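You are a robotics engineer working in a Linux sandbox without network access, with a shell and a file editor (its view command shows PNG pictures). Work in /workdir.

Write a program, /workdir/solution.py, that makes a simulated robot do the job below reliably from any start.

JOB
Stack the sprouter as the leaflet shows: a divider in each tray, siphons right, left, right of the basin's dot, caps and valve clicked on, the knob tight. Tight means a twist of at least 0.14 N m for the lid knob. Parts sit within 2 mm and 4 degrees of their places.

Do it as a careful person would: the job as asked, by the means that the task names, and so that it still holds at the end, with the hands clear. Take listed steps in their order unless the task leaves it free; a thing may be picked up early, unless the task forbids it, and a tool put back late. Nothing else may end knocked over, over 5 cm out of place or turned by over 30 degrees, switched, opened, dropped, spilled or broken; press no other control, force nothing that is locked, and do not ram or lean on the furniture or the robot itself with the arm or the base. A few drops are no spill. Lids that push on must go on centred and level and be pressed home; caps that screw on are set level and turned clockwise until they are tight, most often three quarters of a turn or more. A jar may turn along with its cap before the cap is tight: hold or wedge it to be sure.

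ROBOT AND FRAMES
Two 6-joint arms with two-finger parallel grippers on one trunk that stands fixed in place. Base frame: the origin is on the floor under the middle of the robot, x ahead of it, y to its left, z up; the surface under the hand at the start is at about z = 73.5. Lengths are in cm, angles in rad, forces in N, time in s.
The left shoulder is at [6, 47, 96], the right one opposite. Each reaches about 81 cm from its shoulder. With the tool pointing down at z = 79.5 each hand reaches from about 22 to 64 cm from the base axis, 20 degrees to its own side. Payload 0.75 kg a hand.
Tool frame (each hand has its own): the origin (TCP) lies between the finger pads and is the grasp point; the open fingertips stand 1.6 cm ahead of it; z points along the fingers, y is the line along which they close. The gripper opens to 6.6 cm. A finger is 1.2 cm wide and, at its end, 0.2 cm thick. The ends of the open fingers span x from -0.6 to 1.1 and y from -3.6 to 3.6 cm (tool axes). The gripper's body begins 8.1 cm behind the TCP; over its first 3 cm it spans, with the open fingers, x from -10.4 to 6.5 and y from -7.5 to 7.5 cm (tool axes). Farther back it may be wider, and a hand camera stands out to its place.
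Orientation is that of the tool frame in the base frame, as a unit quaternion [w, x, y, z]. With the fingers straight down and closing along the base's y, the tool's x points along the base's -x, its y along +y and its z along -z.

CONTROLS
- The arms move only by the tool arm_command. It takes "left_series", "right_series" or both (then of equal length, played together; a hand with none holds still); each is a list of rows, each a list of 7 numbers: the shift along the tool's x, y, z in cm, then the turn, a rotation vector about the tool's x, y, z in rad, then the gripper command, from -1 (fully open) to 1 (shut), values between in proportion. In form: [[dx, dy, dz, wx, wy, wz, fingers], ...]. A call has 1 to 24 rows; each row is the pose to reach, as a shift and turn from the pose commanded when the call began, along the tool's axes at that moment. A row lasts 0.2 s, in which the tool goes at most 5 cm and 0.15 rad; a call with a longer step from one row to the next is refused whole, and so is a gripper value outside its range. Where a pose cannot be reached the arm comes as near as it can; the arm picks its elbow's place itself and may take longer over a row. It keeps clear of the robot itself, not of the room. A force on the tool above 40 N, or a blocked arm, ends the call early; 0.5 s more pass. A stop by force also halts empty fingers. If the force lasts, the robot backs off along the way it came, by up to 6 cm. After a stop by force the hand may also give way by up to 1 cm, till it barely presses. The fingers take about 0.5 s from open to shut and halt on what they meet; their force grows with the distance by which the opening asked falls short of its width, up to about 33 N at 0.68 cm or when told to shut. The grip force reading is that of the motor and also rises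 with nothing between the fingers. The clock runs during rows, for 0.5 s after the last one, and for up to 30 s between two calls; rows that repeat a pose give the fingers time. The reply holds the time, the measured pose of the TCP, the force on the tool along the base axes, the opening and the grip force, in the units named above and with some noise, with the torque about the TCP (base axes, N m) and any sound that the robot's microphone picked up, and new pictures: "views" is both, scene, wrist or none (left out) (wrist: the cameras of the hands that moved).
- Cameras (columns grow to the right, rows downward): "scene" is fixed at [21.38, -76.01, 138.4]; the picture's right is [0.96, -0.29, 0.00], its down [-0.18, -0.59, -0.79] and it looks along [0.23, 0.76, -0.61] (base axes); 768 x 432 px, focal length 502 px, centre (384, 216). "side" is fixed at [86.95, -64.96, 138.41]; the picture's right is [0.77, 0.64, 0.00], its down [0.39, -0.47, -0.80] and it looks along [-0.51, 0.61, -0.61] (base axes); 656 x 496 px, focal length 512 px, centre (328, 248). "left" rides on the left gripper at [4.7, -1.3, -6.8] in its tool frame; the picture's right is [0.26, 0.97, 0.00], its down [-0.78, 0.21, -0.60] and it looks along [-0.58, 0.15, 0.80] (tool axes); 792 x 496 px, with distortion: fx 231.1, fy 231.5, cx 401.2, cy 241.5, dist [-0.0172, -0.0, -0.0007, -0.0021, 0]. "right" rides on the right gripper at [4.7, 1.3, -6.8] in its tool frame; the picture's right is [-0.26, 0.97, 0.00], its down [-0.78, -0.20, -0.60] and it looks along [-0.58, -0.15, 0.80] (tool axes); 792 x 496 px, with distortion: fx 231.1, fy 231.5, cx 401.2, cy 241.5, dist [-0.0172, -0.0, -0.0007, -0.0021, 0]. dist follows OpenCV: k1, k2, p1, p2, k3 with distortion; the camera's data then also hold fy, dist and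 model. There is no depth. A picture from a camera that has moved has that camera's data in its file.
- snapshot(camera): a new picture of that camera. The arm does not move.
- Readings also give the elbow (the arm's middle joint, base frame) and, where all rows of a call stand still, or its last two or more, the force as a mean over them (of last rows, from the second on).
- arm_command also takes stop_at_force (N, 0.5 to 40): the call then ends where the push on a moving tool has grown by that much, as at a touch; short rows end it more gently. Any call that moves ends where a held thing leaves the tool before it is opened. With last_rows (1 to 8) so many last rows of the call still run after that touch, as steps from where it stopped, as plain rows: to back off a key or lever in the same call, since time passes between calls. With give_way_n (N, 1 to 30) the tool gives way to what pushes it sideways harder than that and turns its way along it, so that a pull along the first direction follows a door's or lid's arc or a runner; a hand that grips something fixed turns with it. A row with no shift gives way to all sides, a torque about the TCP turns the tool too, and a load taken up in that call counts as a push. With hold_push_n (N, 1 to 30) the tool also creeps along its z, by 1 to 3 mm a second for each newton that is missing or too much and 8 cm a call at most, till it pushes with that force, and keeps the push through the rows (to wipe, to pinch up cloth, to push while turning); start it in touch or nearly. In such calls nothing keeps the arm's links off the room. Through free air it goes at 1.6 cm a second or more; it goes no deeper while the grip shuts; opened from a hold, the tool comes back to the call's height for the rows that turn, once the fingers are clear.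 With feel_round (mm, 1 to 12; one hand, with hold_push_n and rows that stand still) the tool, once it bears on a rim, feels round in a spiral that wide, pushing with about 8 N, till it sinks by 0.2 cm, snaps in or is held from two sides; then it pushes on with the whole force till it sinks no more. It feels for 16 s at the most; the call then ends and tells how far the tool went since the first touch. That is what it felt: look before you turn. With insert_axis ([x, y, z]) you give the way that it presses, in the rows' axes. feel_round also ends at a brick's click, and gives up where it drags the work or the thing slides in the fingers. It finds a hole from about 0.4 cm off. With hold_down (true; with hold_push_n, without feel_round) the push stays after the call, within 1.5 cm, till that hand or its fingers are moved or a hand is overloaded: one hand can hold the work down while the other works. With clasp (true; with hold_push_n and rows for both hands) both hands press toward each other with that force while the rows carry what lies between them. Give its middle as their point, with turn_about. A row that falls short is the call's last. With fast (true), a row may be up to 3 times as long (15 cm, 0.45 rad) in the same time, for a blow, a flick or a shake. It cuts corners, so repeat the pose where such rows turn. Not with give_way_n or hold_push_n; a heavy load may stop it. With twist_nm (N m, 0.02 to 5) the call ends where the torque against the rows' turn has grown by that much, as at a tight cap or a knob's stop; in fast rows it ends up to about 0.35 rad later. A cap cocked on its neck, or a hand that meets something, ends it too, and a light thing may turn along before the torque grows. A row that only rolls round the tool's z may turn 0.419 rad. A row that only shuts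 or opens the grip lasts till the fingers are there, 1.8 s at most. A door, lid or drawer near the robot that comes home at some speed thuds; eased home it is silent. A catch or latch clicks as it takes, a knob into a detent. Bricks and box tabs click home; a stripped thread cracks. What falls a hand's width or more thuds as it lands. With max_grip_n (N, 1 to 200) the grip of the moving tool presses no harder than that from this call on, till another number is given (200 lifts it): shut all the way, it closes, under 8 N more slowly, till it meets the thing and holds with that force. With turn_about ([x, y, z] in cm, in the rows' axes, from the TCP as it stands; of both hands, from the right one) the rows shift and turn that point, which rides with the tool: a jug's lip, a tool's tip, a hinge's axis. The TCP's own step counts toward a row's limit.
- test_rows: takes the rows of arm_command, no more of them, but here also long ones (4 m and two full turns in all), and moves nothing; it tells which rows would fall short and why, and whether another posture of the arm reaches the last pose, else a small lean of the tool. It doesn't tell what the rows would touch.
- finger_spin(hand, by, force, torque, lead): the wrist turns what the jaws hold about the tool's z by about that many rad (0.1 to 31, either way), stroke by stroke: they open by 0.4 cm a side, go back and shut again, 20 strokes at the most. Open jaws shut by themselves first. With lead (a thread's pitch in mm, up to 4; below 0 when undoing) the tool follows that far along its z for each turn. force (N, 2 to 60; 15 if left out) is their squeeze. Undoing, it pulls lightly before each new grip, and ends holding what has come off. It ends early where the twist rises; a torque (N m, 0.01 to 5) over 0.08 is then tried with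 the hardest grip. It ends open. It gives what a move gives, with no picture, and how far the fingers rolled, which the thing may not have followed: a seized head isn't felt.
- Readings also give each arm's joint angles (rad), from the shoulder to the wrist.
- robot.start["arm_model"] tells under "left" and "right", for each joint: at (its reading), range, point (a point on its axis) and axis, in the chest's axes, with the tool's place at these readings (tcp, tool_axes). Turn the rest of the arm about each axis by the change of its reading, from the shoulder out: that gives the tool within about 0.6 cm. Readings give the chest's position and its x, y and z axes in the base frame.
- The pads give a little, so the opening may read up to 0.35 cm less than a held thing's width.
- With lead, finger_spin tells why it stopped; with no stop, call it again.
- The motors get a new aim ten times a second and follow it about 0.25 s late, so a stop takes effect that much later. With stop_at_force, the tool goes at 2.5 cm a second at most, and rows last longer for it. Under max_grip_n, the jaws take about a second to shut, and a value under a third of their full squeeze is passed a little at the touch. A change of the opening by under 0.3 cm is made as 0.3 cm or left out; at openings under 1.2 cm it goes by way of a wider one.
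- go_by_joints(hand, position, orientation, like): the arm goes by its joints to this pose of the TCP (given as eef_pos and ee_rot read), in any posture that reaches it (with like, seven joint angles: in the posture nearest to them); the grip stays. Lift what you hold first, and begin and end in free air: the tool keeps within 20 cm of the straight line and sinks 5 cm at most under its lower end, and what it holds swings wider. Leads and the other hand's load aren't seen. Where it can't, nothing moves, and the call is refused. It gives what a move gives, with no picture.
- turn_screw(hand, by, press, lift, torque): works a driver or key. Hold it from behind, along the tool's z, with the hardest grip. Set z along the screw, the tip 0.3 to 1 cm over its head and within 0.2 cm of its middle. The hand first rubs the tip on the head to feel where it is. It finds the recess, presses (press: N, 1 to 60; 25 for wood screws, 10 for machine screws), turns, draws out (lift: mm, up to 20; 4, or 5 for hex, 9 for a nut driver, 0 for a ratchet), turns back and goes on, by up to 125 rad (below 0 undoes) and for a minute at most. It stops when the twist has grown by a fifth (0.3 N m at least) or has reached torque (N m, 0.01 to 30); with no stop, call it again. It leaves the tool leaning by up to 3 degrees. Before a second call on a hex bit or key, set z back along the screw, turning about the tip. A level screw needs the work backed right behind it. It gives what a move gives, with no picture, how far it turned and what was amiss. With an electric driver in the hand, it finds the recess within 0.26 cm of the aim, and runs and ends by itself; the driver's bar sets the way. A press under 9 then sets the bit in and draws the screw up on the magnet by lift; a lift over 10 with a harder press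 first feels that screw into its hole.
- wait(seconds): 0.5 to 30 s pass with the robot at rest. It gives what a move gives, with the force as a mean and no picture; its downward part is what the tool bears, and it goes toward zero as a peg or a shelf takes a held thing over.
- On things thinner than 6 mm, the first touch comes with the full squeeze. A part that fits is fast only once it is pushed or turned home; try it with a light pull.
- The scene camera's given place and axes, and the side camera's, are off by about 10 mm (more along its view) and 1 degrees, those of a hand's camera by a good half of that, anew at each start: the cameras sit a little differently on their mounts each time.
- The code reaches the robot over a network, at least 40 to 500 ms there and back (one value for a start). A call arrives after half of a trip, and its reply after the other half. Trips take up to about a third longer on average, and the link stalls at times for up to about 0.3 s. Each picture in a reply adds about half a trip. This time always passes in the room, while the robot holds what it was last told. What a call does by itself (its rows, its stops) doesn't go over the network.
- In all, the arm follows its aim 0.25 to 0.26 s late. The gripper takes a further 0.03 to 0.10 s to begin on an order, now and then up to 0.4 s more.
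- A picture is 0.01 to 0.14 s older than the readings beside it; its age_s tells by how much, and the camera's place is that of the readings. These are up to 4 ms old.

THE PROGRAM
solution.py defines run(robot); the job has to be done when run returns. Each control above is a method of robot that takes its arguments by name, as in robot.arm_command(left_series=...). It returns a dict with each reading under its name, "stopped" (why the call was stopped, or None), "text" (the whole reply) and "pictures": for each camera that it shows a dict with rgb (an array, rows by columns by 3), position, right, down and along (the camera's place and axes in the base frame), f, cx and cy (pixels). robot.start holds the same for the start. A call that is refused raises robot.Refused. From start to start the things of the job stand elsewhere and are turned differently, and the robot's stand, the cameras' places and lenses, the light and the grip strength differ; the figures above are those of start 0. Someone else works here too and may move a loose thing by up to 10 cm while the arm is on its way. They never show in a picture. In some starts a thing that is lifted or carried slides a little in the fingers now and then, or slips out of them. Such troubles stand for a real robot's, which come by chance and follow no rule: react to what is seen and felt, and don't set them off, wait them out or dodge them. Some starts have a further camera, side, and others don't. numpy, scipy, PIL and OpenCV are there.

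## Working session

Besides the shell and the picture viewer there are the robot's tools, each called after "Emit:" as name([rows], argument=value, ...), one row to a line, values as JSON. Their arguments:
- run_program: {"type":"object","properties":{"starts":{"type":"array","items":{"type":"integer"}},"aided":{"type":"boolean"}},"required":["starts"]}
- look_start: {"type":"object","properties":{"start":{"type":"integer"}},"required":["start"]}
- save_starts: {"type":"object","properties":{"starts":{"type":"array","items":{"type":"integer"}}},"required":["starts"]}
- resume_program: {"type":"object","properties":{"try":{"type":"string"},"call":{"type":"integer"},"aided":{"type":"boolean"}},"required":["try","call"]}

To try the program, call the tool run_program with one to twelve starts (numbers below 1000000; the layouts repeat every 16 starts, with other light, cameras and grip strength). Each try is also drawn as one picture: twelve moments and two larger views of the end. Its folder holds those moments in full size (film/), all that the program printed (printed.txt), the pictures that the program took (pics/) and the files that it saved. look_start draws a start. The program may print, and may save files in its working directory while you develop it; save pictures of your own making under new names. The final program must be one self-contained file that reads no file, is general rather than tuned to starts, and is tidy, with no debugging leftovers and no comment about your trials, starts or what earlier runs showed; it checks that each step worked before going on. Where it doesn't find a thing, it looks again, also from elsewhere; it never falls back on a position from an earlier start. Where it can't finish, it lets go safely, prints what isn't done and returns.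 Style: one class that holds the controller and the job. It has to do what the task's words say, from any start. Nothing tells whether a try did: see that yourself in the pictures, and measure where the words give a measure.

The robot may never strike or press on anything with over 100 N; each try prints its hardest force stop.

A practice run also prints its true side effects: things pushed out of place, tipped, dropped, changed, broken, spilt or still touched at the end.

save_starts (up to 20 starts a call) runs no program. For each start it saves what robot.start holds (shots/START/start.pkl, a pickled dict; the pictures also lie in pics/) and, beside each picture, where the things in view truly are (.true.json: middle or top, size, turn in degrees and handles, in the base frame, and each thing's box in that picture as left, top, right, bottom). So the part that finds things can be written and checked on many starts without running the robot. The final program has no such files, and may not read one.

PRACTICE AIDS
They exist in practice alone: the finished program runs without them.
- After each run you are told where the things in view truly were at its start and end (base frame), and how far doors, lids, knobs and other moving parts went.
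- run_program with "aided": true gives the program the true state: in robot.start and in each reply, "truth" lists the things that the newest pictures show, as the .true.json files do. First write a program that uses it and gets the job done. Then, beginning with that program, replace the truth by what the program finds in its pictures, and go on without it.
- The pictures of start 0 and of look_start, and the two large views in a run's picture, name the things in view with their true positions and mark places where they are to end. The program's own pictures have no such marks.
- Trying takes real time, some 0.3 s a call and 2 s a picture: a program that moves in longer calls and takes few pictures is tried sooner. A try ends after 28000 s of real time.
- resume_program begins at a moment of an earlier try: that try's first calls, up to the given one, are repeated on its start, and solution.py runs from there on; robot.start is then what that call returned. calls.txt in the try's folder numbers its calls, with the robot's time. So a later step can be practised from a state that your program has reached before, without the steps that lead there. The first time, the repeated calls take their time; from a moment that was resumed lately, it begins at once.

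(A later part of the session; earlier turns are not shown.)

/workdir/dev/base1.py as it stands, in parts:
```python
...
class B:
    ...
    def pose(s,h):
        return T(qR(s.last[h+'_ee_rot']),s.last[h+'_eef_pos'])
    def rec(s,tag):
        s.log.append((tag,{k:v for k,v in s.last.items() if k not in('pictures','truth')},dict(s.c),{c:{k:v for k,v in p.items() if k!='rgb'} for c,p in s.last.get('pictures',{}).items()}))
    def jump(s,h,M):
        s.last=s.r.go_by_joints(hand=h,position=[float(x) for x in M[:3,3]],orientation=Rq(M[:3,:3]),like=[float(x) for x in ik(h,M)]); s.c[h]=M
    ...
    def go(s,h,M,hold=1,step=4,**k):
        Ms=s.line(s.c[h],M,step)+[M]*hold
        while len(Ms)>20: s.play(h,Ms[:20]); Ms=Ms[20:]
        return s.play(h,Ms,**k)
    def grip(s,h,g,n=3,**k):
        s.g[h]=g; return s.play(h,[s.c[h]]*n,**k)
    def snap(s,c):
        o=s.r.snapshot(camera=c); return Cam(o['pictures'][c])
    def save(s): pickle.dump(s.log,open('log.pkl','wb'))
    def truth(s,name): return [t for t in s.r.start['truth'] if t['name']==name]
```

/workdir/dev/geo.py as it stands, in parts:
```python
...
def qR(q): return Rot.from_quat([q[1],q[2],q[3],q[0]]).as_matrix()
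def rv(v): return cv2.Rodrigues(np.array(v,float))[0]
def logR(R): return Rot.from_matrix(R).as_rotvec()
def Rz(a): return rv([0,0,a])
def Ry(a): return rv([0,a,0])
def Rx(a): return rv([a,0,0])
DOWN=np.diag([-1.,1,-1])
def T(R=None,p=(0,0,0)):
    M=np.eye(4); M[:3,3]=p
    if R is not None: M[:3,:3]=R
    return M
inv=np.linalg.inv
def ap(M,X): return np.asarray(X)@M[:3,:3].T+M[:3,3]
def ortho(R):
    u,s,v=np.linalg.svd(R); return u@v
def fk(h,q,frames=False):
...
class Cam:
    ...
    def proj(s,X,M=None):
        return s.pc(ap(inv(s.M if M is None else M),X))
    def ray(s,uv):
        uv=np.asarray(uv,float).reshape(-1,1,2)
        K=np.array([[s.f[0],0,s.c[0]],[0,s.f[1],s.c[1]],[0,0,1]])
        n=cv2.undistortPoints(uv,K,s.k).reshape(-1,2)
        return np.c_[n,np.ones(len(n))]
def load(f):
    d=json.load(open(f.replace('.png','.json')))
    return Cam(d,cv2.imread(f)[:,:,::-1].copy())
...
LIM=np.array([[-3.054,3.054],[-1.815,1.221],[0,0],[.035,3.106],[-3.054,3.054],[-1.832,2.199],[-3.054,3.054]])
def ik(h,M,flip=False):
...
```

```bash
cd /workdir; ls runs; cat > dev/t3.py <<'E'
import sys,glob; sys.path.insert(0,'dev')
from geo import *
from PIL import Image, ImageDraw
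def jac(h,q):
    M=fk(h,q); J=[]
    for j in range(7):
        d=np.zeros(7); d[j]=1e-5; N=fk(h,q+d)
        J.append(np.r_[(N[:3,3]-M[:3,3])/100,logR(N[:3,:3]@M[:3,:3].T)]/1e-5)
    return np.array(J).T
def qfit(h,st):
    q=np.array(st[h+'_joint angles']); J=jac(h,q); M=fk(h,q)
    e=np.r_[(np.array(st[h+'_eef_pos'])-M[:3,3])/100,logR(qR(st[h+'_ee_rot'])@M[:3,:3].T)]
    W=np.r_[[1/1e-4]*3,[1/1e-3]*3]
    A=np.vstack([J*W[:,None],np.eye(7)/7e-4]); return q+np.linalg.lstsq(A,np.r_[e*W,np.zeros(7)],rcond=None)[0]
if __name__=='__main__':
  h='right'
  L=pickle.load(open(sys.argv[1]+'/log.pkl','rb'))
  q0=ik(h,L[0][2][h])
  for tag,st,c,p in L[:int(sys.argv[2])]:
    q=qfit(h,st); qc=ik(h,c[h]); tau=jac(h,q).T@np.r_[st[h+'_force'],st[h+'_moment']]
    j=tag[1] if len(tag)>1 else 0
    print(tag,st['clock'],'cmd %.0f'%((qc-q0)[j]*1e3),'q',np.round((q-q0)[[0,1,3,4,5,6]]*1e3,1),'tau',np.round(tau[[0,1,3,4,5,6]],2))
E
python3 dev/t3.py runs/005_start12 101
```

```text
002_start12
003_start12
004_start12
005_start12
005_start5
('jump',) 1.4 cmd 0 q [ 1.9  3.6 18.4 -2.   3.3 -2.2] tau [ 0.5   0.93  2.67  0.18  1.82 -0.02]
('wait',) 3.2 cmd 0 q [ 1.6  5.  16.6 -1.9  0.4 -2.4] tau [ 0.01 -0.03  1.9  -0.08  1.65 -0.04]
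('wait',) 5.0 cmd 0 q [ 1.7  5.4 15.9 -1.8 -0.1 -2.4] tau [-0.06  0.06  1.69 -0.06  1.43 -0.02]
('wait',) 6.8 cmd 0 q [ 1.6  5.9 14.9 -2.3 -0.4 -2.3] tau [ 0.   -0.25  1.21 -0.03  1.19 -0.03]
('wait',) 8.6 cmd 0 q [ 1.6  5.6 15.5 -2.  -1.9 -2.4] tau [ 0.17 -0.11  1.21  0.05  1.09  0.04]
('step', 0) 9.6 cmd 3 q [ 1.7  6.4 14.2 -1.6 -1.  -1.7] tau [-0.19  0.41  1.49 -0.09  1.03  0.01]
('step', 0) 10.6 cmd 6 q [ 3.   6.6 14.2 -0.6 -1.1 -2.1] tau [-0.28  0.41  2.49 -0.11  1.75  0.  ]
('step', 0) 11.6 cmd 9 q [ 7.9  8.2 11.5 -0.7 -1.1  1.6] tau [-0.47  0.69  2.65 -0.26  1.65 -0.02]
('step', 0) 12.6 cmd 12 q [13.   8.9  9.5 -0.2  0.   1.9] tau [ 0.03  0.6   2.09 -0.04  1.35 -0.02]
('step', 0) 13.6 cmd 15 q [13.5  9.3  9.5 -0.2 -0.2  1.4] tau [ 0.19  0.68  1.46 -0.01  0.79 -0.01]
('step', 0) 14.6 cmd 18 q [18.4  9.8  8.7 -0.1  0.2  1.7] tau [0.42 0.13 1.58 0.11 1.21 0.01]
('step', 0) 15.6 cmd 21 q [20.3 10.3  8.5  0.3  0.1  1.6] tau [0.08 0.96 2.71 0.02 1.7  0.02]
('step', 0) 16.6 cmd 24 q [24.7 11.1  8.3  0.5 -0.4  1.7] tau [ 0.02  0.64  1.77 -0.1   1.05 -0.05]
('step', 0) 17.6 cmd 24 q [24.6 11.5  7.2  0.5  0.1  1.7] tau [-0.06  0.43  1.77 -0.03  1.14 -0.01]
('step', 0) 18.7 cmd 24 q [24.7 11.6  7.   0.5  0.   1.7] tau [ 0.19  0.56  1.64  0.02  1.02 -0.03]
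('step', 0) 19.7 cmd 21 q [25.  12.   6.5  0.1 -0.   1.9] tau [ 0.47  0.34  1.25  0.12  0.79 -0.05]
('step', 0) 20.7 cmd 18 q [18.5 11.4  6.1  0.4  0.5 -2.3] tau [-0.18  0.1   1.04 -0.11  0.75 -0.01]
('step', 0) 21.8 cmd 15 q [15.7 12.5  5.2  0.5  0.7 -5.3] tau [ 0.15  0.33  0.63  0.    0.37 -0.01]
('step', 0) 22.8 cmd 12 q [14.6 12.6  5.2  1.3  0.7 -3.7] tau [-0.23 -0.05  0.48 -0.16  0.5  -0.03]
('step', 0) 23.8 cmd 9 q [10.6 12.5  5.1  1.3  0.7 -3.7] tau [ 0.36  0.46  1.69  0.15  1.11 -0.  ]
('step', 0) 24.8 cmd 6 q [ 4.7 13.   4.7  1.9  0.3 -3.1] tau [-0.22  0.11  0.78 -0.14  0.58  0.01]
('step', 0) 25.9 cmd 3 q [ 4.6 13.1  4.9  1.8  0.3 -3.1] tau [ 0.22 -0.11 -0.58  0.03 -0.36 -0.02]
('step', 0) 26.9 cmd -0 q [-0.8 13.1  4.7  1.9 -0.2 -5.6] tau [ 0.15 -0.25 -0.33  0.06 -0.02  0.05]
('step', 0) 28.0 cmd -3 q [-3.8 13.3  4.3  2.7  0.3 -5.3] tau [-0.2  -0.67 -0.35 -0.11  0.12  0.01]
('step', 0) 29.0 cmd -6 q [-6.2 14.   4.7  2.5  0.  -5.5] tau [ 0.13 -0.37 -0.92 -0.   -0.47  0.01]
('step', 0) 30.0 cmd -9 q [-9.9 13.6  5.3  3.1 -0.8 -5.4] tau [ 0.33 -0.46 -1.13  0.12 -0.58  0.03]
('step', 0) 31.0 cmd -12 q [-9.3 13.3  6.2 -2.1 -1.3  1.3] tau [-0.09  0.16  1.16  0.    0.73 -0.03]
('step', 0) 32.0 cmd -15 q [-11.9  14.3   5.   -2.1   0.4   1.2] tau [ 0.18  0.21 -0.22  0.13 -0.36  0.02]
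('step', 0) 33.0 cmd -18 q [-14.3  13.7   5.   -2.    0.7   1.7] tau [-0.3  -0.15 -0.67 -0.07 -0.55  0.03]
('step', 0) 34.1 cmd -18 q [-17.4  13.7   5.8  -0.1   0.2  -2.3] tau [-0.01 -0.67 -1.1  -0.09 -0.55 -0.04]
('step', 0) 35.1 cmd -18 q [-17.5  13.8   6.   -0.1   0.2  -2.3] tau [ 0.43 -0.2  -0.77  0.14 -0.5  -0.01]
('step', 0) 36.1 cmd -15 q [-17.5  13.8   6.3  -0.1   0.3  -2.3] tau [-0.04 -1.24 -1.65 -0.09 -0.68 -0.02]
('step', 0) 37.1 cmd -12 q [-16.6  13.8   6.3   0.    0.3  -2. ] tau [-0.11  0.24 -0.34 -0.14 -0.42 -0.04]
('step', 0) 38.2 cmd -9 q [-12.8  14.    6.2   1.4   0.4  -2.9] tau [-0.42  0.18  0.64 -0.21  0.31 -0.04]
('step', 0) 39.3 cmd -6 q [-11.1  13.5   6.1   1.3   2.1  -3. ] tau [-0.28  0.73  1.47 -0.17  0.73 -0.02]
('step', 0) 40.2 cmd -3 q [-8.3 13.6  6.4  1.4  2.3 -2.7] tau [ 0.47 -0.03  0.85  0.09  0.63 -0.05]
('step', 0) 41.3 cmd -0 q [-5.4 13.5  6.1  1.8  2.2 -0.4] tau [-0.12  0.2   1.16 -0.08  0.79  0.  ]
('step', 1) 42.3 cmd 3 q [-5.4 13.5  6.1  1.8  2.2 -0.4] tau [-0.04 -0.22  0.18 -0.07  0.3  -0.02]
('step', 1) 43.3 cmd 6 q [-5.1 13.6  6.3  1.7  0.7 -3.6] tau [-0.23 -0.55 -0.28 -0.17  0.18 -0.03]
('step', 1) 44.3 cmd 9 q [-2.3 16.6  6.1  1.4  3.9 -0.7] tau [-0.37  0.59  2.15 -0.08  1.37 -0.01]
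('step', 1) 45.4 cmd 12 q [-2.  17.3  6.2  0.3  3.5 -0.5] tau [ 0.58 -0.16  0.91  0.26  0.83 -0.  ]
('step', 1) 46.4 cmd 15 q [-1.6 17.6  6.5  0.3  0.5 -0.3] tau [ 0.22 -1.   -1.01  0.14 -0.23  0.03]
('step', 1) 47.7 cmd 18 q [-2.  24.4  6.8  0.3 -1.8 -0.5] tau [-0.09  0.01  1.24  0.05  0.99  0.01]
('step', 1) 48.8 cmd 21 q [-1.6 27.7  6.1  0.6  0.2 -0.4] tau [-0.09  0.15  1.17 -0.    0.86 -0.02]
('step', 1) 49.9 cmd 24 q [-1.4 28.   6.4  0.2 -1.6 -0.3] tau [-0.45 -0.83 -0.18 -0.14  0.36  0.02]
('step', 1) 50.9 cmd 24 q [-1.6 29.1  5.9  0.  -4.  -0.3] tau [ 0.13 -0.64 -0.33  0.07  0.14 -0.03]
('step', 1) 51.9 cmd 24 q [-1.6 29.5  6.1  0.1 -3.4 -0.3] tau [ 0.2  -0.76 -0.36  0.13  0.15  0.01]
('step', 1) 52.9 cmd 21 q [-1.2 29.8  6.1 -1.  -3.6 -0.1] tau [-0.08 -0.59 -0.2  -0.03  0.08 -0.03]
('step', 1) 53.9 cmd 18 q [-1.5 29.4  7.2 -1.6 -1.1 -0.1] tau [ 0.15  0.97  1.66  0.08  0.76 -0.02]
('step', 1) 55.0 cmd 15 q [-1.6 29.6  6.9 -0.2  0.9 -0.3] tau [0.26 0.57 1.54 0.08 0.85 0.03]
('step', 1) 56.0 cmd 12 q [-1.7 29.5  6.8 -0.3  0.9 -0.3] tau [ 0.12  0.41  1.11  0.01  0.6  -0.01]
('step', 1) 57.0 cmd 9 q [-1.6 29.6  6.6 -0.2  0.8 -0.3] tau [-0.04  0.73  1.18  0.02  0.56 -0.01]
('step', 1) 58.0 cmd 6 q [-2.  29.2  6.6  0.3  0.6  0.2] tau [ 0.08  0.13  0.04  0.04 -0.11 -0.  ]
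('step', 1) 59.0 cmd 3 q [-1.5 30.1  2.5 -0.6  7.4  1.8] tau [-0.34  0.14 -0.19 -0.08 -0.14  0.03]
('step', 1) 60.0 cmd -0 q [ 0.8 29.9  2.5 -2.1  3.8  3.4] tau [-0.06  0.34 -0.88 -0.01 -0.83 -0.01]
('step', 1) 61.0 cmd -3 q [ 0.6 29.6  2.7  1.6  4.   3.6] tau [ 0.25 -0.07 -1.48  0.   -1.06 -0.02]
('step', 1) 62.0 cmd -6 q [ 0.7 29.   3.   1.6  3.7  3.6] tau [ 0.27  0.71 -0.54  0.04 -0.79 -0.02]
('step', 1) 63.0 cmd -9 q [ 0.6 28.2  3.3 -2.4  5.6  4. ] tau [-0.17  0.55 -1.15 -0.02 -1.06 -0.03]
('step', 1) 64.1 cmd -12 q [ 0.3 27.5  3.6 -2.1  4.2  3.9] tau [ 0.34  0.78 -0.93  0.11 -1.07 -0.01]
('step', 1) 65.1 cmd -15 q [ 0.3 25.9  3.3 -2.1  4.4  3.9] tau [-0.17  1.38 -0.7  -0.1  -1.25  0.03]
('step', 1) 66.2 cmd -18 q [ 0.6 23.2  3.4 -1.7  3.9  3.9] tau [-0.09  0.77 -0.96 -0.08 -1.1  -0.01]
('step', 1) 67.2 cmd -18 q [ 0.5 22.7  3.  -1.7  4.1  3.9] tau [ 0.25  1.26 -0.65  0.08 -1.14 -0.01]
('step', 1) 68.2 cmd -18 q [ 0.3 22.2  2.4 -0.9  3.8  3.7] tau [ 0.09  1.31 -0.42 -0.02 -0.96 -0.03]
('step', 1) 69.2 cmd -15 q [ 0.3 21.5  2.9 -0.9  3.6  3.7] tau [ 0.1   0.53 -1.81 -0.01 -1.58  0.  ]
('step', 1) 70.2 cmd -12 q [-0.3 20.9  3.1 -0.4  0.8  3.5] tau [-0.23 -0.01 -2.04 -0.14 -1.5  -0.01]
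('step', 1) 71.3 cmd -9 q [-0.3 20.4  3.8 -0.5 -2.4  3.5] tau [ 0.13 -0.59 -2.8   0.04 -1.86  0.01]
('step', 1) 72.3 cmd -6 q [ 0.1 20.4  3.5 -0.8 -0.9  3.7] tau [ 0.18  0.32  0.18  0.04 -0.14 -0.02]
('step', 1) 73.3 cmd -3 q [ 0.1 19.5  4.8 -0.8 -1.9  3.7] tau [ 0.08 -0.39 -2.14  0.01 -1.41 -0.01]
('step', 1) 74.3 cmd -0 q [ 0.3 19.7  4.9 -0.8  0.3  4.4] tau [-0.29  0.5   0.35 -0.15 -0.08  0.  ]
('step', 3) 75.4 cmd 3 q [-0.3 19.6  5.1 -0.1  0.4  4.1] tau [ 0.07 -0.38 -1.18 -0.04 -0.75 -0.01]
('step', 3) 76.4 cmd 6 q [-0.6 19.4  6.5  0.3  0.1  4. ] tau [-0.02 -0.91 -2.12 -0.03 -1.18  0.01]
('step', 3) 77.4 cmd 9 q [ 0.  19.5 11.   0.3 -2.1 -2.5] tau [-0.2  -0.51 -1.44 -0.14 -0.95  0.01]
('step', 3) 78.4 cmd 12 q [-0.5 18.8 16.7  1.1 -1.6 -2.7] tau [-0.06 -0.45 -1.77 -0.08 -1.08 -0.01]
('step', 3) 79.4 cmd 15 q [-0.4 19.2 20.   2.  -2.1 -2.1] tau [-0.3   0.45  0.32 -0.13 -0.09  0.02]
('step', 3) 80.4 cmd 18 q [-0.3 18.7 22.3  2.  -3.7 -2.1] tau [ 0.06 -0.79 -1.91 -0.04 -1.03 -0.05]
('step', 3) 81.4 cmd 21 q [-0.  18.9 32.4  2.3 -8.6 -2.1] tau [-0.04 -0.   -1.35 -0.07 -1.09 -0.01]
('step', 3) 82.5 cmd 24 q [-0.3 18.7 32.5  3.3 -6.7 -2.3] tau [ 0.54 -0.1  -1.    0.17 -0.73 -0.02]
('step', 3) 83.5 cmd 24 q [-0.3 18.7 32.5  3.3 -6.7 -2.3] tau [ 0.21 -0.57 -1.21  0.02 -0.68 -0.04]
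('step', 3) 84.5 cmd 24 q [-0.3 18.7 32.8  3.3 -6.6 -2.3] tau [-0.12 -0.56 -1.25 -0.11 -0.74 -0.03]
('step', 3) 85.5 cmd 21 q [-0.3 18.7 32.8  3.3 -6.6 -2.3] tau [-0.44  0.61  0.26 -0.18 -0.19 -0.02]
('step', 3) 86.5 cmd 18 q [-0.4 17.9 33.1  3.4 -4.5 -2.3] tau [ 0.08  1.08  1.9   0.05  0.89 -0.02]
('step', 3) 87.6 cmd 15 q [-1.1 18.3 27.6  3.5 -0.3 -2.5] tau [ 0.24  1.17  2.16  0.11  1.07 -0.  ]
('step', 3) 88.6 cmd 12 q [-0.2 17.9 23.6  2.1 -1.3 -2.1] tau [-0.04  0.07 -0.23  0.05 -0.12  0.01]
('step', 3) 89.7 cmd 9 q [-0.2 17.9 23.3  2.1 -1.4 -2.1] tau [-0.12  1.41  1.97  0.03  0.86  0.04]
('step', 3) 90.7 cmd 6 q [-0.3 18.  19.5  1.5 -1.4 -2. ] tau [-0.17  1.07  2.1  -0.02  1.04  0.06]
('step', 3) 91.8 cmd 3 q [-0.5 18.  10.2  1.8  5.6 -2.1] tau [ 0.17  0.63  1.86  0.08  1.15 -0.01]
('step', 3) 92.8 cmd 0 q [-0.2 17.8 10.5  0.2 -0.8 -2.5] tau [-0.21 -0.52 -1.43 -0.04 -0.76 -0.  ]
('step', 3) 93.8 cmd -3 q [ 0.1 17.7 10.2 -0.2 -1.2 -0.4] tau [-0.37  0.98  1.24 -0.08  0.45  0.02]
('step', 3) 94.8 cmd -6 q [-0.1 18.1  4.9 -0.3  0.5 -0.4] tau [ 0.08  1.28  2.35  0.04  1.18 -0.02]
('step', 3) 96.0 cmd -9 q [-0.2 17.7  1.5 -0.1  1.8 -0.5] tau [-0.01  1.26  2.45  0.07  1.26  0.02]
('step', 3) 97.0 cmd -12 q [-0.2 17.5  1.2 -0.1  1.8 -0.5] tau [-0.23  0.73  1.61 -0.06  0.88  0.02]
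('step', 3) 98.0 cmd -15 q [-0.2 17.7 -1.9 -1.9  2.7 -0.3] tau [-0.65  0.73  1.58 -0.18  1.07  0.01]
('step', 3) 99.0 cmd -18 q [ 0.4 17.9 -7.3 -1.4  1.9 -0.2] tau [-0.32  0.86  1.77 -0.08  0.93 -0.01]
('step', 3) 100.0 cmd -18 q [ 0.3 18.1 -8.4 -1.4  2.6 -0.2] tau [-0.31  0.78  1.48 -0.06  0.73 -0.  ]
('step', 3) 101.0 cmd -18 q [ 0.2 18.  -8.9 -1.5  2.5 -0.2] tau [-0.23  1.4   1.96 -0.04  0.86 -0.02]
('step', 3) 102.0 cmd -15 q [-0.  17.8 -9.2 -1.6  2.5 -0.3] tau [ 0.21  0.62  0.92  0.1   0.4  -0.01]
('step', 3) 103.0 cmd -12 q [-0.1 17.8 -9.2 -1.2  2.1 -0.3] tau [-0.02 -0.07 -0.3   0.05 -0.08  0.02]
('step', 3) 104.0 cmd -9 q [ 0.2 17.7 -9.4 -1.5  4.8 -0.2] tau [ 0.32 -0.58 -0.54  0.06 -0.1  -0.01]
('step', 3) 105.0 cmd -6 q [ 0.2 17.3 -5.4 -1.5  0.2 -0.2] tau [-0.2  -0.69 -1.57 -0.18 -0.82 -0.02]
('step', 3) 106.1 cmd -3 q [-0.4 17.7  0.3 -0.7 -1.4 -0.5] tau [ 0.31 -0.53 -1.47  0.09 -0.87  0.02]
('step', 3) 107.1 cmd 0 q [-0.2 17.4  1.6 -0.2 -1.7 -0.5] tau [ 0.02 -0.77 -1.85 -0.03 -1.07  0.01]
```

```bash
cd /workdir
cat > dev/t4.py <<'E'
import sys,glob; sys.path.insert(0,'dev')
from geo import *
from t3 import qfit,jac
from scipy.optimize import least_squares
D=[d for d in pickle.load(open('dev/t2.pkl','rb')) if d[0][0]=='pose' and d[5]>130]
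h='left'
Q=[qfit(h,d[1]) for d in D]
X0=np.mean([inv(fk(h,q))@d[2] for q,d in zip(Q,D)],0); X0[:3,:3]=ortho(X0[:3,:3]); print(X0)
print('spread',np.std([(inv(fk(h,q))@d[2])[:3,3] for q,d in zip(Q,D)],0))
IDX=[0,1,3,4,5,6]
def torque(h,q):
    F=fk(h,q,True); s=-1 if h=='left' else 1
    com=[(1,[2,0,20],.8),(2,[0,0,10],.32),(3,[0,0,5],.41),(4,[0,0,4],.11),(5,[-1.5,0,-2],.6)]
    ax=[F[0][:3,2]*s,F[1][:3,1],F[2][:3,1],F[3][:3,2]*s,F[4][:3,1],F[5][:3,2]*s]
    t=np.zeros(6)
    for j in range(6):
        for k,c,m in com:
            if k>=j: t[j]+=ax[j]@np.cross(ap(F[k],c)-F[j][:3,3],[0,0,-9.81*m])/100
    return t
TAU=np.array([torque(h,q) for q in Q]); print(TAU.min(0),TAU.max(0))
def res(x,use):
    r=[]
    for q,d,t in zip(Q,D,TAU):
        qq=q.copy(); qq[IDX]+=x[:6]+use[0]*x[6:12]*t+use[1]*x[12:18]*np.tanh(t/.03)
        M=T(rv(use[2]*x[24:27]),use[2]*x[27:30])@fk(h,qq)@X0@T(rv(x[18:21]),x[21:24])
        E=inv(d[3])@M
        r.append(np.r_[E[:3,3]*10,logR(E[:3,:3])/d2r*3])
    return np.r_[np.ravel(r),x*np.r_[[3]*21,[.3]*3,[3]*3,[.3]*3]]
for use in [(0,0,0),(1,0,0),(1,1,0),(1,1,1)]:
    r=least_squares(res,np.zeros(30),args=(use,),loss='soft_l1',f_scale=1)
    e=r.fun[:-30].reshape(-1,6); print(use,'rms mm',e[:,:3].std(0),'deg',e[:,3:].std(0)/3,'med',np.median(np.abs(e),0)); 
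    print('  off',r.x[:6]/d2r,'\n  comp',r.x[6:12]/d2r,'\n  back',r.x[12:18]/d2r,'\n  cam',r.x[18:21]/d2r,r.x[21:24],r.x[24:27]/d2r,r.x[27:30])
E
python3 dev/t4.py
```

```text
[[ 0.256 -0.775 -0.578  4.806]
 [ 0.967  0.205  0.152 -1.225]
 [ 0.001 -0.597  0.802 -6.748]
 [ 0.     0.     0.     1.   ]]
spread [0.077 0.105 0.04 ]
[ 0.     2.855  2.572 -0.278 -0.32  -0.04 ] [0.    8.385 3.446 0.227 0.251 0.055]
(0, 0, 0) rms mm [2.369 2.491 1.845] deg [0.353 0.376 0.236] med [1.408 1.346 1.095 0.649 0.502 0.443]
  off [ 0.851 -0.848  1.398 -1.03  -2.77   2.107] 
  comp [-0. -0. -0. -0.  0.  0.] 
  back [ 0.  0.  0. -0. -0.  0.] 
  cam [ 0.135  0.831 -0.797] [-0.341 -0.313  0.783] [0. 0. 0.] [0. 0. 0.]
(1, 0, 0) rms mm [2.334 2.39  1.286] deg [0.406 0.354 0.201] med [0.977 1.073 0.68  0.658 0.388 0.329]
  off [ 0.878 -1.556 -0.092 -1.13  -2.682  2.192] 
  comp [ 0.     0.081  0.513  1.927 -0.095 -0.568] 
  back [-0.  0.  0.  0. -0. -0.] 
  cam [ 0.118  0.774 -0.812] [-0.379 -0.346  0.875] [0. 0. 0.] [0. 0. 0.]
(1, 1, 0) rms mm [2.327 2.387 1.277] deg [0.406 0.356 0.201] med [1.014 1.061 0.634 0.639 0.374 0.351]
  off [ 0.879 -0.779 -0.045 -1.121 -2.68   2.193] 
  comp [ 0.     0.081  0.512  2.501 -0.02  -2.262] 
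  back [ 0.    -0.779 -0.045 -0.092 -0.012  0.073] 
  cam [ 0.121  0.772 -0.812] [-0.381 -0.346  0.876] [0. 0. 0.] [0. 0. 0.]
(1, 1, 1) rms mm [1.872 1.569 0.974] deg [0.322 0.341 0.145] med [0.386 0.43  0.347 0.223 0.333 0.155]
  off [ 0.673  0.179 -0.337 -1.155 -2.435  1.776] 
  comp [ 0.    -0.01   0.22   1.051  0.1   -0.758] 
  back [-0.     0.179 -0.337 -0.046 -0.006  0.085] 
  cam [ 0.194  0.688 -0.507] [-0.339 -0.309  0.877] [-0.102 -0.187  0.531] [-0.096 -0.428  0.196]
```

```bash
cd /workdir; cat > dev/t5.py <<'E'
import sys,glob; sys.path.insert(0,'dev')
from geo import *
D=[d for d in pickle.load(open('dev/t2.pkl','rb')) ]
h='left'
for d in D[:6]+D[73:95]:
    M=T(qR(d[1]['left_ee_rot']),d[1]['left_eef_pos']); X=inv(M)@d[2]
    print(X[:3,3],X[:3,2],np.round(d[1]['left_joint angles'],2), (fk(h,d[1]['left_joint angles'])[:3,3]-M[:3,3]))
E
python3 dev/t5.py; python3 - <<'E'
import sys; sys.path.insert(0,'/workdir/dev')
from geo import *
for s in range(8):
    d=pickle.load(open(f'/workdir/shots/{s}/start.pkl','rb'))
    print(s,*[(inv(T(qR(d[h+'_ee_rot']),d[h+'_eef_pos']))@Cam(d['pictures'][h]).M)[:3,2:].T.ravel() for h in ('left','right')])
E
```

```text
[ 4.897 -1.208 -6.731] [-0.578  0.152  0.802] [0.46 0.48 0.   1.48 0.01 1.17 0.45] [-0.031  0.036 -0.069]
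[ 4.877 -1.218 -6.731] [-0.577  0.152  0.802] [0.46 0.48 0.   1.48 0.02 1.17 0.45] [-0.009 -0.011 -0.046]
[ 4.873 -1.201 -6.716] [-0.577  0.152  0.802] [0.46 0.48 0.   1.49 0.01 1.17 0.45] [-0.014  0.002 -0.056]
[ 4.889 -1.172 -6.777] [-0.578  0.151  0.802] [0.46 0.48 0.   1.5  0.01 1.16 0.46] [-0.016  0.024 -0.034]
[ 4.893 -1.158 -6.769] [-0.579  0.15   0.801] [0.46 0.48 0.   1.5  0.01 1.16 0.46] [-0.065 -0.031 -0.039]
[ 4.913 -1.208 -6.749] [-0.579  0.15   0.802] [0.46 0.48 0.   1.5  0.01 1.16 0.46] [-0.055 -0.051 -0.029]
[ 4.784 -1.136 -6.736] [-0.578  0.151  0.802] [0.56 0.39 0.   1.51 0.13 1.39 1.12] [0.017 0.046 0.002]
[ 4.671 -1.15  -6.701] [-0.576  0.151  0.804] [ 0.67  0.95  0.    0.73 -0.12  1.92  2.47] [ 0.005 -0.003  0.016]
[ 4.651 -1.173 -6.753] [-0.576  0.151  0.803] [0.45 0.34 0.   1.81 0.21 0.95 2.25] [-0.006 -0.014 -0.03 ]
[ 4.755 -1.132 -6.787] [-0.577  0.151  0.803] [0.4  0.44 0.   1.48 0.17 0.98 1.33] [-0.007  0.031 -0.056]
[ 4.889 -1.341 -6.765] [-0.579  0.153  0.801] [ 0.79  0.3   0.    1.73 -0.25  1.33  0.  ] [ 0.005 -0.003 -0.031]
[ 4.861 -1.147 -6.745] [-0.578  0.15   0.802] [ 0.83  0.49  0.    1.37 -0.16  1.51  1.51] [ 0.001  0.016 -0.009]
[ 4.77  -1.393 -6.712] [-0.577  0.154  0.802] [ 0.44  0.76  0.    0.97 -0.12  1.54 -1.16] [-0.019 -0.036 -0.092]
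[ 4.859 -1.316 -6.694] [-0.578  0.154  0.801] [ 0.71  0.61  0.    1.35 -0.16  1.64 -0.06] [-0.008  0.022 -0.013]
[ 4.722 -1.104 -6.77 ] [-0.577  0.152  0.802] [0.36 0.23 0.   1.96 0.45 0.86 1.34] [ 0.056 -0.019  0.019]
[ 4.881 -1.302 -6.72 ] [-0.578  0.152  0.802] [ 0.45  0.8   0.    0.92 -0.05  1.59 -0.28] [-0.008 -0.004 -0.02 ]
[ 4.77  -1.415 -6.805] [-0.578  0.153  0.801] [ 0.36  0.4   0.    1.78 -0.    0.59 -1.61] [-0.043 -0.032 -0.018]
[ 4.883 -1.164 -6.742] [-0.578  0.152  0.802] [ 0.59  0.59  0.    1.16 -0.12  1.39  0.96] [ 0.002  0.005 -0.008]
[ 4.899 -1.3   -6.785] [-0.577  0.153  0.802] [-0.05  0.02  0.    2.28  0.79  1.04 -1.13] [-0.017 -0.03   0.005]
[ 4.866 -1.211 -6.684] [-0.577  0.151  0.803] [0.32 0.55 0.   1.29 0.34 1.77 0.04] [-0.026  0.002 -0.012]
[ 4.759 -1.104 -6.815] [-0.577  0.15   0.803] [ 0.53  0.36  0.    1.55 -0.09  0.89  1.84] [-0.05  -0.035  0.048]
[ 4.796 -1.432 -6.756] [-0.578  0.153  0.802] [ 0.64  0.51  0.    1.3  -0.45  1.39 -0.95] [ 0.004  0.054 -0.012]
[ 4.714 -1.372 -6.737] [-0.578  0.154  0.801] [ 0.61  0.83  0.    0.97 -0.46  1.53 -1.47] [ 0.05   0.063 -0.026]
[ 4.648 -1.179 -6.776] [-0.574  0.153  0.804] [ 0.49  0.68  0.    1.08 -0.13  1.25  2.6 ] [-0.015 -0.044 -0.01 ]
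[ 4.904 -1.229 -6.808] [-0.578  0.15   0.802] [ 0.39 -0.18  0.    2.42  0.49  0.6  -0.24] [-0.023 -0.027 -0.016]
[ 4.862 -1.122 -6.771] [-0.577  0.149  0.803] [ 0.85  0.21  0.    1.84 -0.24  1.08  1.46] [ 0.034  0.038 -0.004]
[ 4.904 -1.184 -6.764] [-0.578  0.153  0.801] [ 0.95  0.21  0.    1.88 -0.34  1.11  1.17] [-0.041 -0.011 -0.043]
[ 4.896 -1.346 -6.772] [-0.577  0.151  0.802] [ 0.15  0.5   0.    1.59  0.51  1.   -1.17] [-0.05  -0.016 -0.031]
0 [-0.575  0.152  0.804  4.639 -1.357 -6.76 ] [-0.575 -0.154  0.803  4.813  1.238 -6.767]
1 [-0.576  0.153  0.803  4.703 -1.164 -6.76 ] [-0.575 -0.152  0.804  4.677  1.2   -6.763]
2 [-0.576  0.155  0.803  4.753 -1.167 -6.767] [-0.577 -0.151  0.803  4.685  1.275 -6.774]
3 [-0.576  0.153  0.803  4.826 -1.364 -6.771] [-0.577 -0.155  0.802  4.822  1.328 -6.76 ]
4 [-0.578  0.152  0.802  4.846 -1.318 -6.758] [-0.578 -0.155  0.801  4.78   1.341 -6.767]
5 [-0.576  0.154  0.803  4.775 -1.42  -6.745] [-0.577 -0.151  0.803  4.862  1.279 -6.77 ]
6 [-0.574  0.152  0.805  4.816 -1.35  -6.764] [-0.575 -0.154  0.804  4.832  1.315 -6.772]
7 [-0.576  0.154  0.803  4.587 -1.232 -6.771] [-0.577 -0.153  0.802  4.729  1.145 -6.733]
```

```bash
cd /workdir; cat >> dev/t4.py <<'E'
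for d,ee,q in zip(D,e,Q): print(round(d[4],2),d[5],np.round(q[IDX],2),np.round(ee,1))
E
python3 dev/t4.py | tail -42
```

```text
  cam [ 0.194  0.688 -0.507] [-0.339 -0.309  0.877] [-0.102 -0.187  0.531] [-0.096 -0.428  0.196]
0.19 197 [0.56 0.39 1.51 0.13 1.39 1.12] [-2.7 -0.9 -1.   0.1  1.3 -0. ]
0.11 220 [ 0.67  0.95  0.73 -0.12  1.92  2.47] [-0.6 -0.1  0.1 -0.3  0.4 -0. ]
0.12 201 [0.45 0.33 1.81 0.21 0.95 2.25] [ 0.3  0.3  0.7  0.1  0.  -0.2]
0.21 213 [0.4  0.44 1.48 0.17 0.98 1.33] [ 0.6  0.2  0.3 -0.   0.1 -0. ]
0.12 198 [ 0.79  0.3   1.73 -0.25  1.33  0.  ] [ 0.3  0.1  0.2  0.1 -0.2 -0. ]
0.19 186 [ 0.83  0.49  1.37 -0.16  1.51  1.51] [-0.  -0.9  0.7 -0.5  0.4 -0. ]
0.2 198 [ 0.71  0.61  1.35 -0.15  1.64 -0.06] [-0.1  0.   0.5 -0.1 -0.   0.1]
0.2 234 [0.37 0.23 1.96 0.45 0.86 1.34] [-0.3  0.3  0.2  0.3  0.2 -0.1]
0.2 216 [ 0.59  0.59  1.15 -0.12  1.39  0.96] [0.2 1.  0.1 0.8 0.1 0.1]
0.2 248 [-0.05  0.02  2.28  0.79  1.05 -1.13] [ 0.3  0.3 -0.5  0.1 -0.4  0.2]
0.19 248 [0.32 0.55 1.29 0.34 1.77 0.04] [-0.4 -0.1  0.4  0.1  0.5  0.1]
0.23 199 [ 0.53  0.36  1.55 -0.09  0.89  1.84] [ 3.2 -5.2 -2.5 -2.1 -1.9  0.3]
0.19 133 [ 0.64  0.51  1.3  -0.45  1.39 -0.95] [-10.1   0.1  -2.8   0.1   5.6   2. ]
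0.19 164 [ 0.62  0.83  0.97 -0.46  1.53 -1.47] [-0.3 -1.3 -0.2 -1.   0.1 -0.3]
0.26 225 [ 0.49  0.68  1.08 -0.13  1.25  2.6 ] [ 2.  -0.4 -0.8 -0.  -0.8  0.3]
0.2 240 [ 0.39 -0.19  2.42  0.49  0.6  -0.24] [-0.3  0.2  0.2  0.   0.4  0.1]
0.19 206 [ 0.85  0.21  1.84 -0.24  1.08  1.46] [-0.3  0.5  0.2  0.3  0.3 -0.1]
0.19 250 [ 0.95  0.21  1.88 -0.34  1.11  1.17] [-0.3  0.5 -0.3  0.2 -0.1 -0.2]
0.11 141 [ 0.15  0.5   1.59  0.51  1.   -1.17] [-0.1 -1.9  0.5 -1.8  0.4 -0.1]
0.11 155 [ 0.34  0.66  1.03 -0.01  1.54 -1.32] [-1.  -0.6 -0.2 -0.   0.6  0.2]
0.39 227 [ 0.51  0.82  0.75 -0.02  1.71  0.77] [-2.2 -0.5 -2.8  0.2 -0.4  0.7]
0.18 214 [0.66 0.88 0.82 0.01 1.95 1.21] [-0.1  0.7  0.4  0.5  0.2 -0. ]
0.19 182 [0.53 0.28 1.87 0.16 0.93 1.32] [-0.5  0.8  0.3  0.2  0.4 -0. ]
0.22 212 [0.41 0.57 1.15 0.13 1.28 1.6 ] [ 1.3 -1.1 -1.2 -0.8 -0.8 -0.5]
0.2 199 [ 0.39  0.33  1.55  0.1   1.52 -1.02] [ 0.4 -3.3  0.2 -1.9 -0.5  0.1]
0.2 244 [ 0.72  0.36  1.73 -0.24  1.06  2.64] [ 0.1 -0.   0.3 -0.1 -0.1 -0.1]
0.19 197 [ 0.67  0.58  1.3  -0.02  1.58  1.13] [ 0.4  0.2  0.8  0.2  0.1 -0.6]
0.3 206 [0.39 0.74 0.88 0.16 1.51 1.46] [-0.4 -7.2 -2.9 -4.7 -0.2  0.4]
0.18 135 [ 0.33  0.92  0.86  0.19  2.02 -1.46] [ 0.1  0.  -0.1  0.3  0.  -0.2]
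0.2 208 [0.48 0.48 1.55 0.13 1.23 2.24] [ 0.3  0.4  0.7  0.1 -0.1 -0.1]
0.29 257 [ 0.93  0.87  1.05 -0.56  1.96 -0.97] [ 0.1 -0.3  0.1 -0.1 -0.1 -0.2]
0.22 140 [ 0.73  0.17  1.96 -0.29  1.08 -0.62] [-1.8  1.2 -1.2  0.8  0.2  0.7]
0.11 169 [ 0.47  0.27  1.82 -0.    0.72  0.52] [ 0.9  1.   0.3  0.6 -0.4 -0.3]
0.19 224 [ 0.31  0.9   0.81  0.36  2.12 -0.13] [-0.7  0.   0.5  0.1  0.3 -0.4]
0.11 147 [ 0.51  0.6   1.21 -0.05  1.37  0.45] [ 1.6  0.7  0.3  1.  -0.9 -0. ]
0.18 261 [ 0.89  0.39  1.59 -0.34  1.25  2.29] [-0.5  0.2 -0.3  0.2  0.3  0.1]
0.2 188 [ 0.97  0.6   1.58 -0.55  1.5  -0.05] [ 0.6  0.2 -0.1 -0.2 -0.4  0. ]
0.19 167 [ 0.39  0.82  0.74  0.08  1.81 -0.01] [ 1.9  0.9  0.3  0.5 -1.2 -0.6]
0.2 217 [ 0.12 -0.13  2.44  0.69  0.63 -2.  ] [ 0.3  0.   0.8 -0.2 -0.4  0.6]
0.2 265 [ 0.72 -0.08  2.26 -0.18  0.53  1.98] [-0.1 -0.1  0.2 -0.1 -0.1 -0.3]
0.19 200 [0.26 0.23 1.84 0.5  1.2  0.43] [ 0.4  0.6  0.4  0.4  0.3 -0.5]
```

```bash
cd /workdir
cat >> dev/base1.py <<'E'
def mount(h):
    s=-1 if h=='left' else 1
    return T(ortho(np.array([[-.256*s,.967,0],[-.775,-.205*s,-.597],[-.577,-.153*s,.802]]).T),[4.76,1.27*s,-6.76])
def ok(h,M,m=.08):
    q=ik(h,M)
    return q is not None and all(LIM[j,0]+m<q[j]<LIM[j,1]-m for j in (0,1,3,4,5,6)) and q[3]>.4 and q[5]>.15
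def view(h,pos,tgt,pix=(0,-.45),zmin=79,avoid=None):
    best=None; X=mount(h); d=np.array(tgt,float)-pos; d/=np.linalg.norm(d); v=np.array([*pix,1.]); v/=np.linalg.norm(v)
    R0=Rot.align_vectors([d],[v])[0].as_matrix()
    for a in np.arange(0,6.28,.1):
        M=T(rv(d*a)@R0,pos)@inv(X)
        if not ok(h,M): continue
        pts=ap(M,[[0,3.6,1.6],[0,-3.6,1.6],[-10.4,2,-9],[-10.4,-2,-9],[0,7.5,-8],[0,-7.5,-8],[6.5,0,-7],[0,0,-24]])
        if pts[:,2].min()<zmin: continue
        q=ik(h,M); c=abs(q[4])+.5*abs(q[6]-.5)
        if best is None or c<best[0]: best=(c,M)
    return best and best[1]
E
cat dev/geo.py dev/base1.py > solution.py; cat >> solution.py <<'E'
def reach(b,h,M,n=2,**k):
    b.go(h,M,**k)
    for i in range(n):
        e=M[:3,3]-b.pose(h)[:3,3]
        if np.linalg.norm(e)<.2: break
        b.go(h,T(None,e)@b.c[h])
def look(b,h,pos,tgt,**k):
    M=view(h,np.array(pos,float),tgt,**k)
    if M is None: print('no view',pos,tgt); return
    try: b.go(h,M,views='wrist'); b.rec(('view',h))
    except b.r.Refused as e: print('refused',e)
    if b.last['stopped']: print(b.last['stopped']); b.c[h]=b.pose(h)
def blob(cam,X,kind):
    u=cam.proj(np.array(X,float)); r,g,bl=cam.rgb.astype(float).transpose(2,0,1)
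    m={'red':(r>1.9*g+8)&(r>1.9*bl),'white':(r>90)&(bl>.72*r)&(r>.97*bl)&(g<1.03*r)}[kind]
    n,l,st,c=cv2.connectedComponentsWithStats(m.astype(np.uint8))
    i=min((i for i in range(1,n) if st[i,4]>80),key=lambda i:np.linalg.norm(c[i]-u))
    return cam.M[:3,3],cam.M[:3,:3]@cam.ray(c[i])[0]
def tri(rays):
    A=0;bb=0
    for o,d in rays:
        d=d/np.linalg.norm(d); P=np.eye(3)-np.outer(d,d); A=A+P; bb=bb+P@o
    return np.linalg.solve(A,bb)
def run(robot):
    b=B(robot); bx=b.truth('sprouter basin')[0]['centre'][0]
    b.jump('left',T(DOWN,[36,25,100])); b.jump('right',T(DOWN,[36,-25,100]))
    if bx==48.5:
        for g in (-.6,-.2,.2,.6,1,-1):
            b.g['left']=b.g['right']=g
            b.last=robot.arm_command(left_series=[[0]*6+[g]]*3,right_series=[[0]*6+[g]]*3,views='wrist'); b.rec(('grip',g)); print(g,b.last['left_grip_width'],b.last['right_grip_width'])
        h='left'; R=Rz(2*d2r)@DOWN
        b.grip(h,0); reach(b,h,T(R,[39.7,32.0,84]),views='wrist'); reach(b,h,T(R,[39.7,32.0,78.0])); b.snap(h)
        b.grip(h,1,n=5,views='wrist'); print(b.last['text'])
        b.go(h,T(R,[39.7,32,86]),step=2,views='wrist'); b.go(h,T(R,[38,12,98]),views='wrist'); print(b.last['text'])
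        c=np.array([38,6.3,98.4])
        for d in ([0,-20,5],[0,-17,-2],[0,-15,-7]):
            look(b,'right',c+d,c+[0,0,-2])
        b.go('right',T(DOWN,[36,-28,100]))
        b.go(h,T(Rx(-.7)@R,[38,12,98]),views='wrist'); c=ap(b.pose(h),[0,-5.6,2.5])
        for d in ([0,-20,0],[0,-17,-8],[-8,-14,-2]):
            look(b,'right',c+d,c)
        b.go('right',T(DOWN,[36,-28,100]))
        b.go(h,T(R,[38,12,98])); b.go(h,T(R,[39.7,32,86])); b.go(h,T(R,[39.7,32,78.2]),step=1); b.grip(h,0); b.go(h,T(R,[39.7,32,90]))
        # close looks into the tray
        for p,Rr in (([42,25.9,80.2],R),([45,26,80.5],R@Ry(.0)),([40,24,80.5],Rz(1.57)@R),([40,28,80.5],Rz(-1.57)@R),([37.5,25,81],R@Ry(-.3))):
            b.g[h]=-1; b.go(h,T(Rr,np.array(p)+[0,0,4])); b.go(h,T(Rr,np.array(p)+[0,0,1]),views='wrist'); b.rec(('view',h))
        b.go(h,T(R,[39.7,32,92]))
    else:
        h='right'
        for name,kind,dz in (('siphon cap','red',1.0),('lid knob','white',1.2),('tray divider',None,1.0),('sprouter lid',None,.9)):
            t=b.truth(name)[0]; c=np.array(t['centre']); R=DOWN
            if kind:
                rays=[]
                for d in ([0,0,9],[4,0,5.5],[-1,0,5]):
                    b.go(h,T(R,c+d),views='wrist'); rays.append(blob(Cam(b.last['pictures'][h]),c,kind))
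                err=tri(rays)-c; print(name,err)
            p=c+err+[0,0,dz]
            b.go(h,T(R,p+[0,0,5])); b.grip(h,-.6 if name=='lid knob' else 0); reach(b,h,T(R,p+[0,0,2.5])); reach(b,h,T(R,p)); b.snap(h); back=b.c[h]
            b.grip(h,1,n=5,views='wrist'); print(name,b.last['right_grip_width'],b.last['right_grasp_force'])
            b.go(h,T(R,p+[0,0,8]),step=2,views='wrist')
            b.go(h,T(R,[36,-6,98])); c=ap(b.pose(h),[0,0,1.5])
            D=13 if kind else 19
            look(b,'left',c+[0,D,1],c); look(b,'left',c+[-.6*D,.8*D,-1],c)
            b.go(h,T(Rx(1.0)@R,[36,-6,98])); c=ap(b.pose(h),[0,0,1.5])
            look(b,'left',c+[0,D,-1],c); look(b,'left',c+[0,.85*D,-.5*D],c)
            b.go('left',T(DOWN,[36,25,100]))
            b.go(h,T(R,[36,-6,98])); b.go(h,T(R,p+[0,0,8])); b.go(h,T(None,[0,0,-.3])@back,step=1); b.grip(h,-.6 if name=='lid knob' else 0); b.go(h,T(R,p+[0,0,10])); b.g[h]=-1
    b.save()
E
```

```text
(no output)
```

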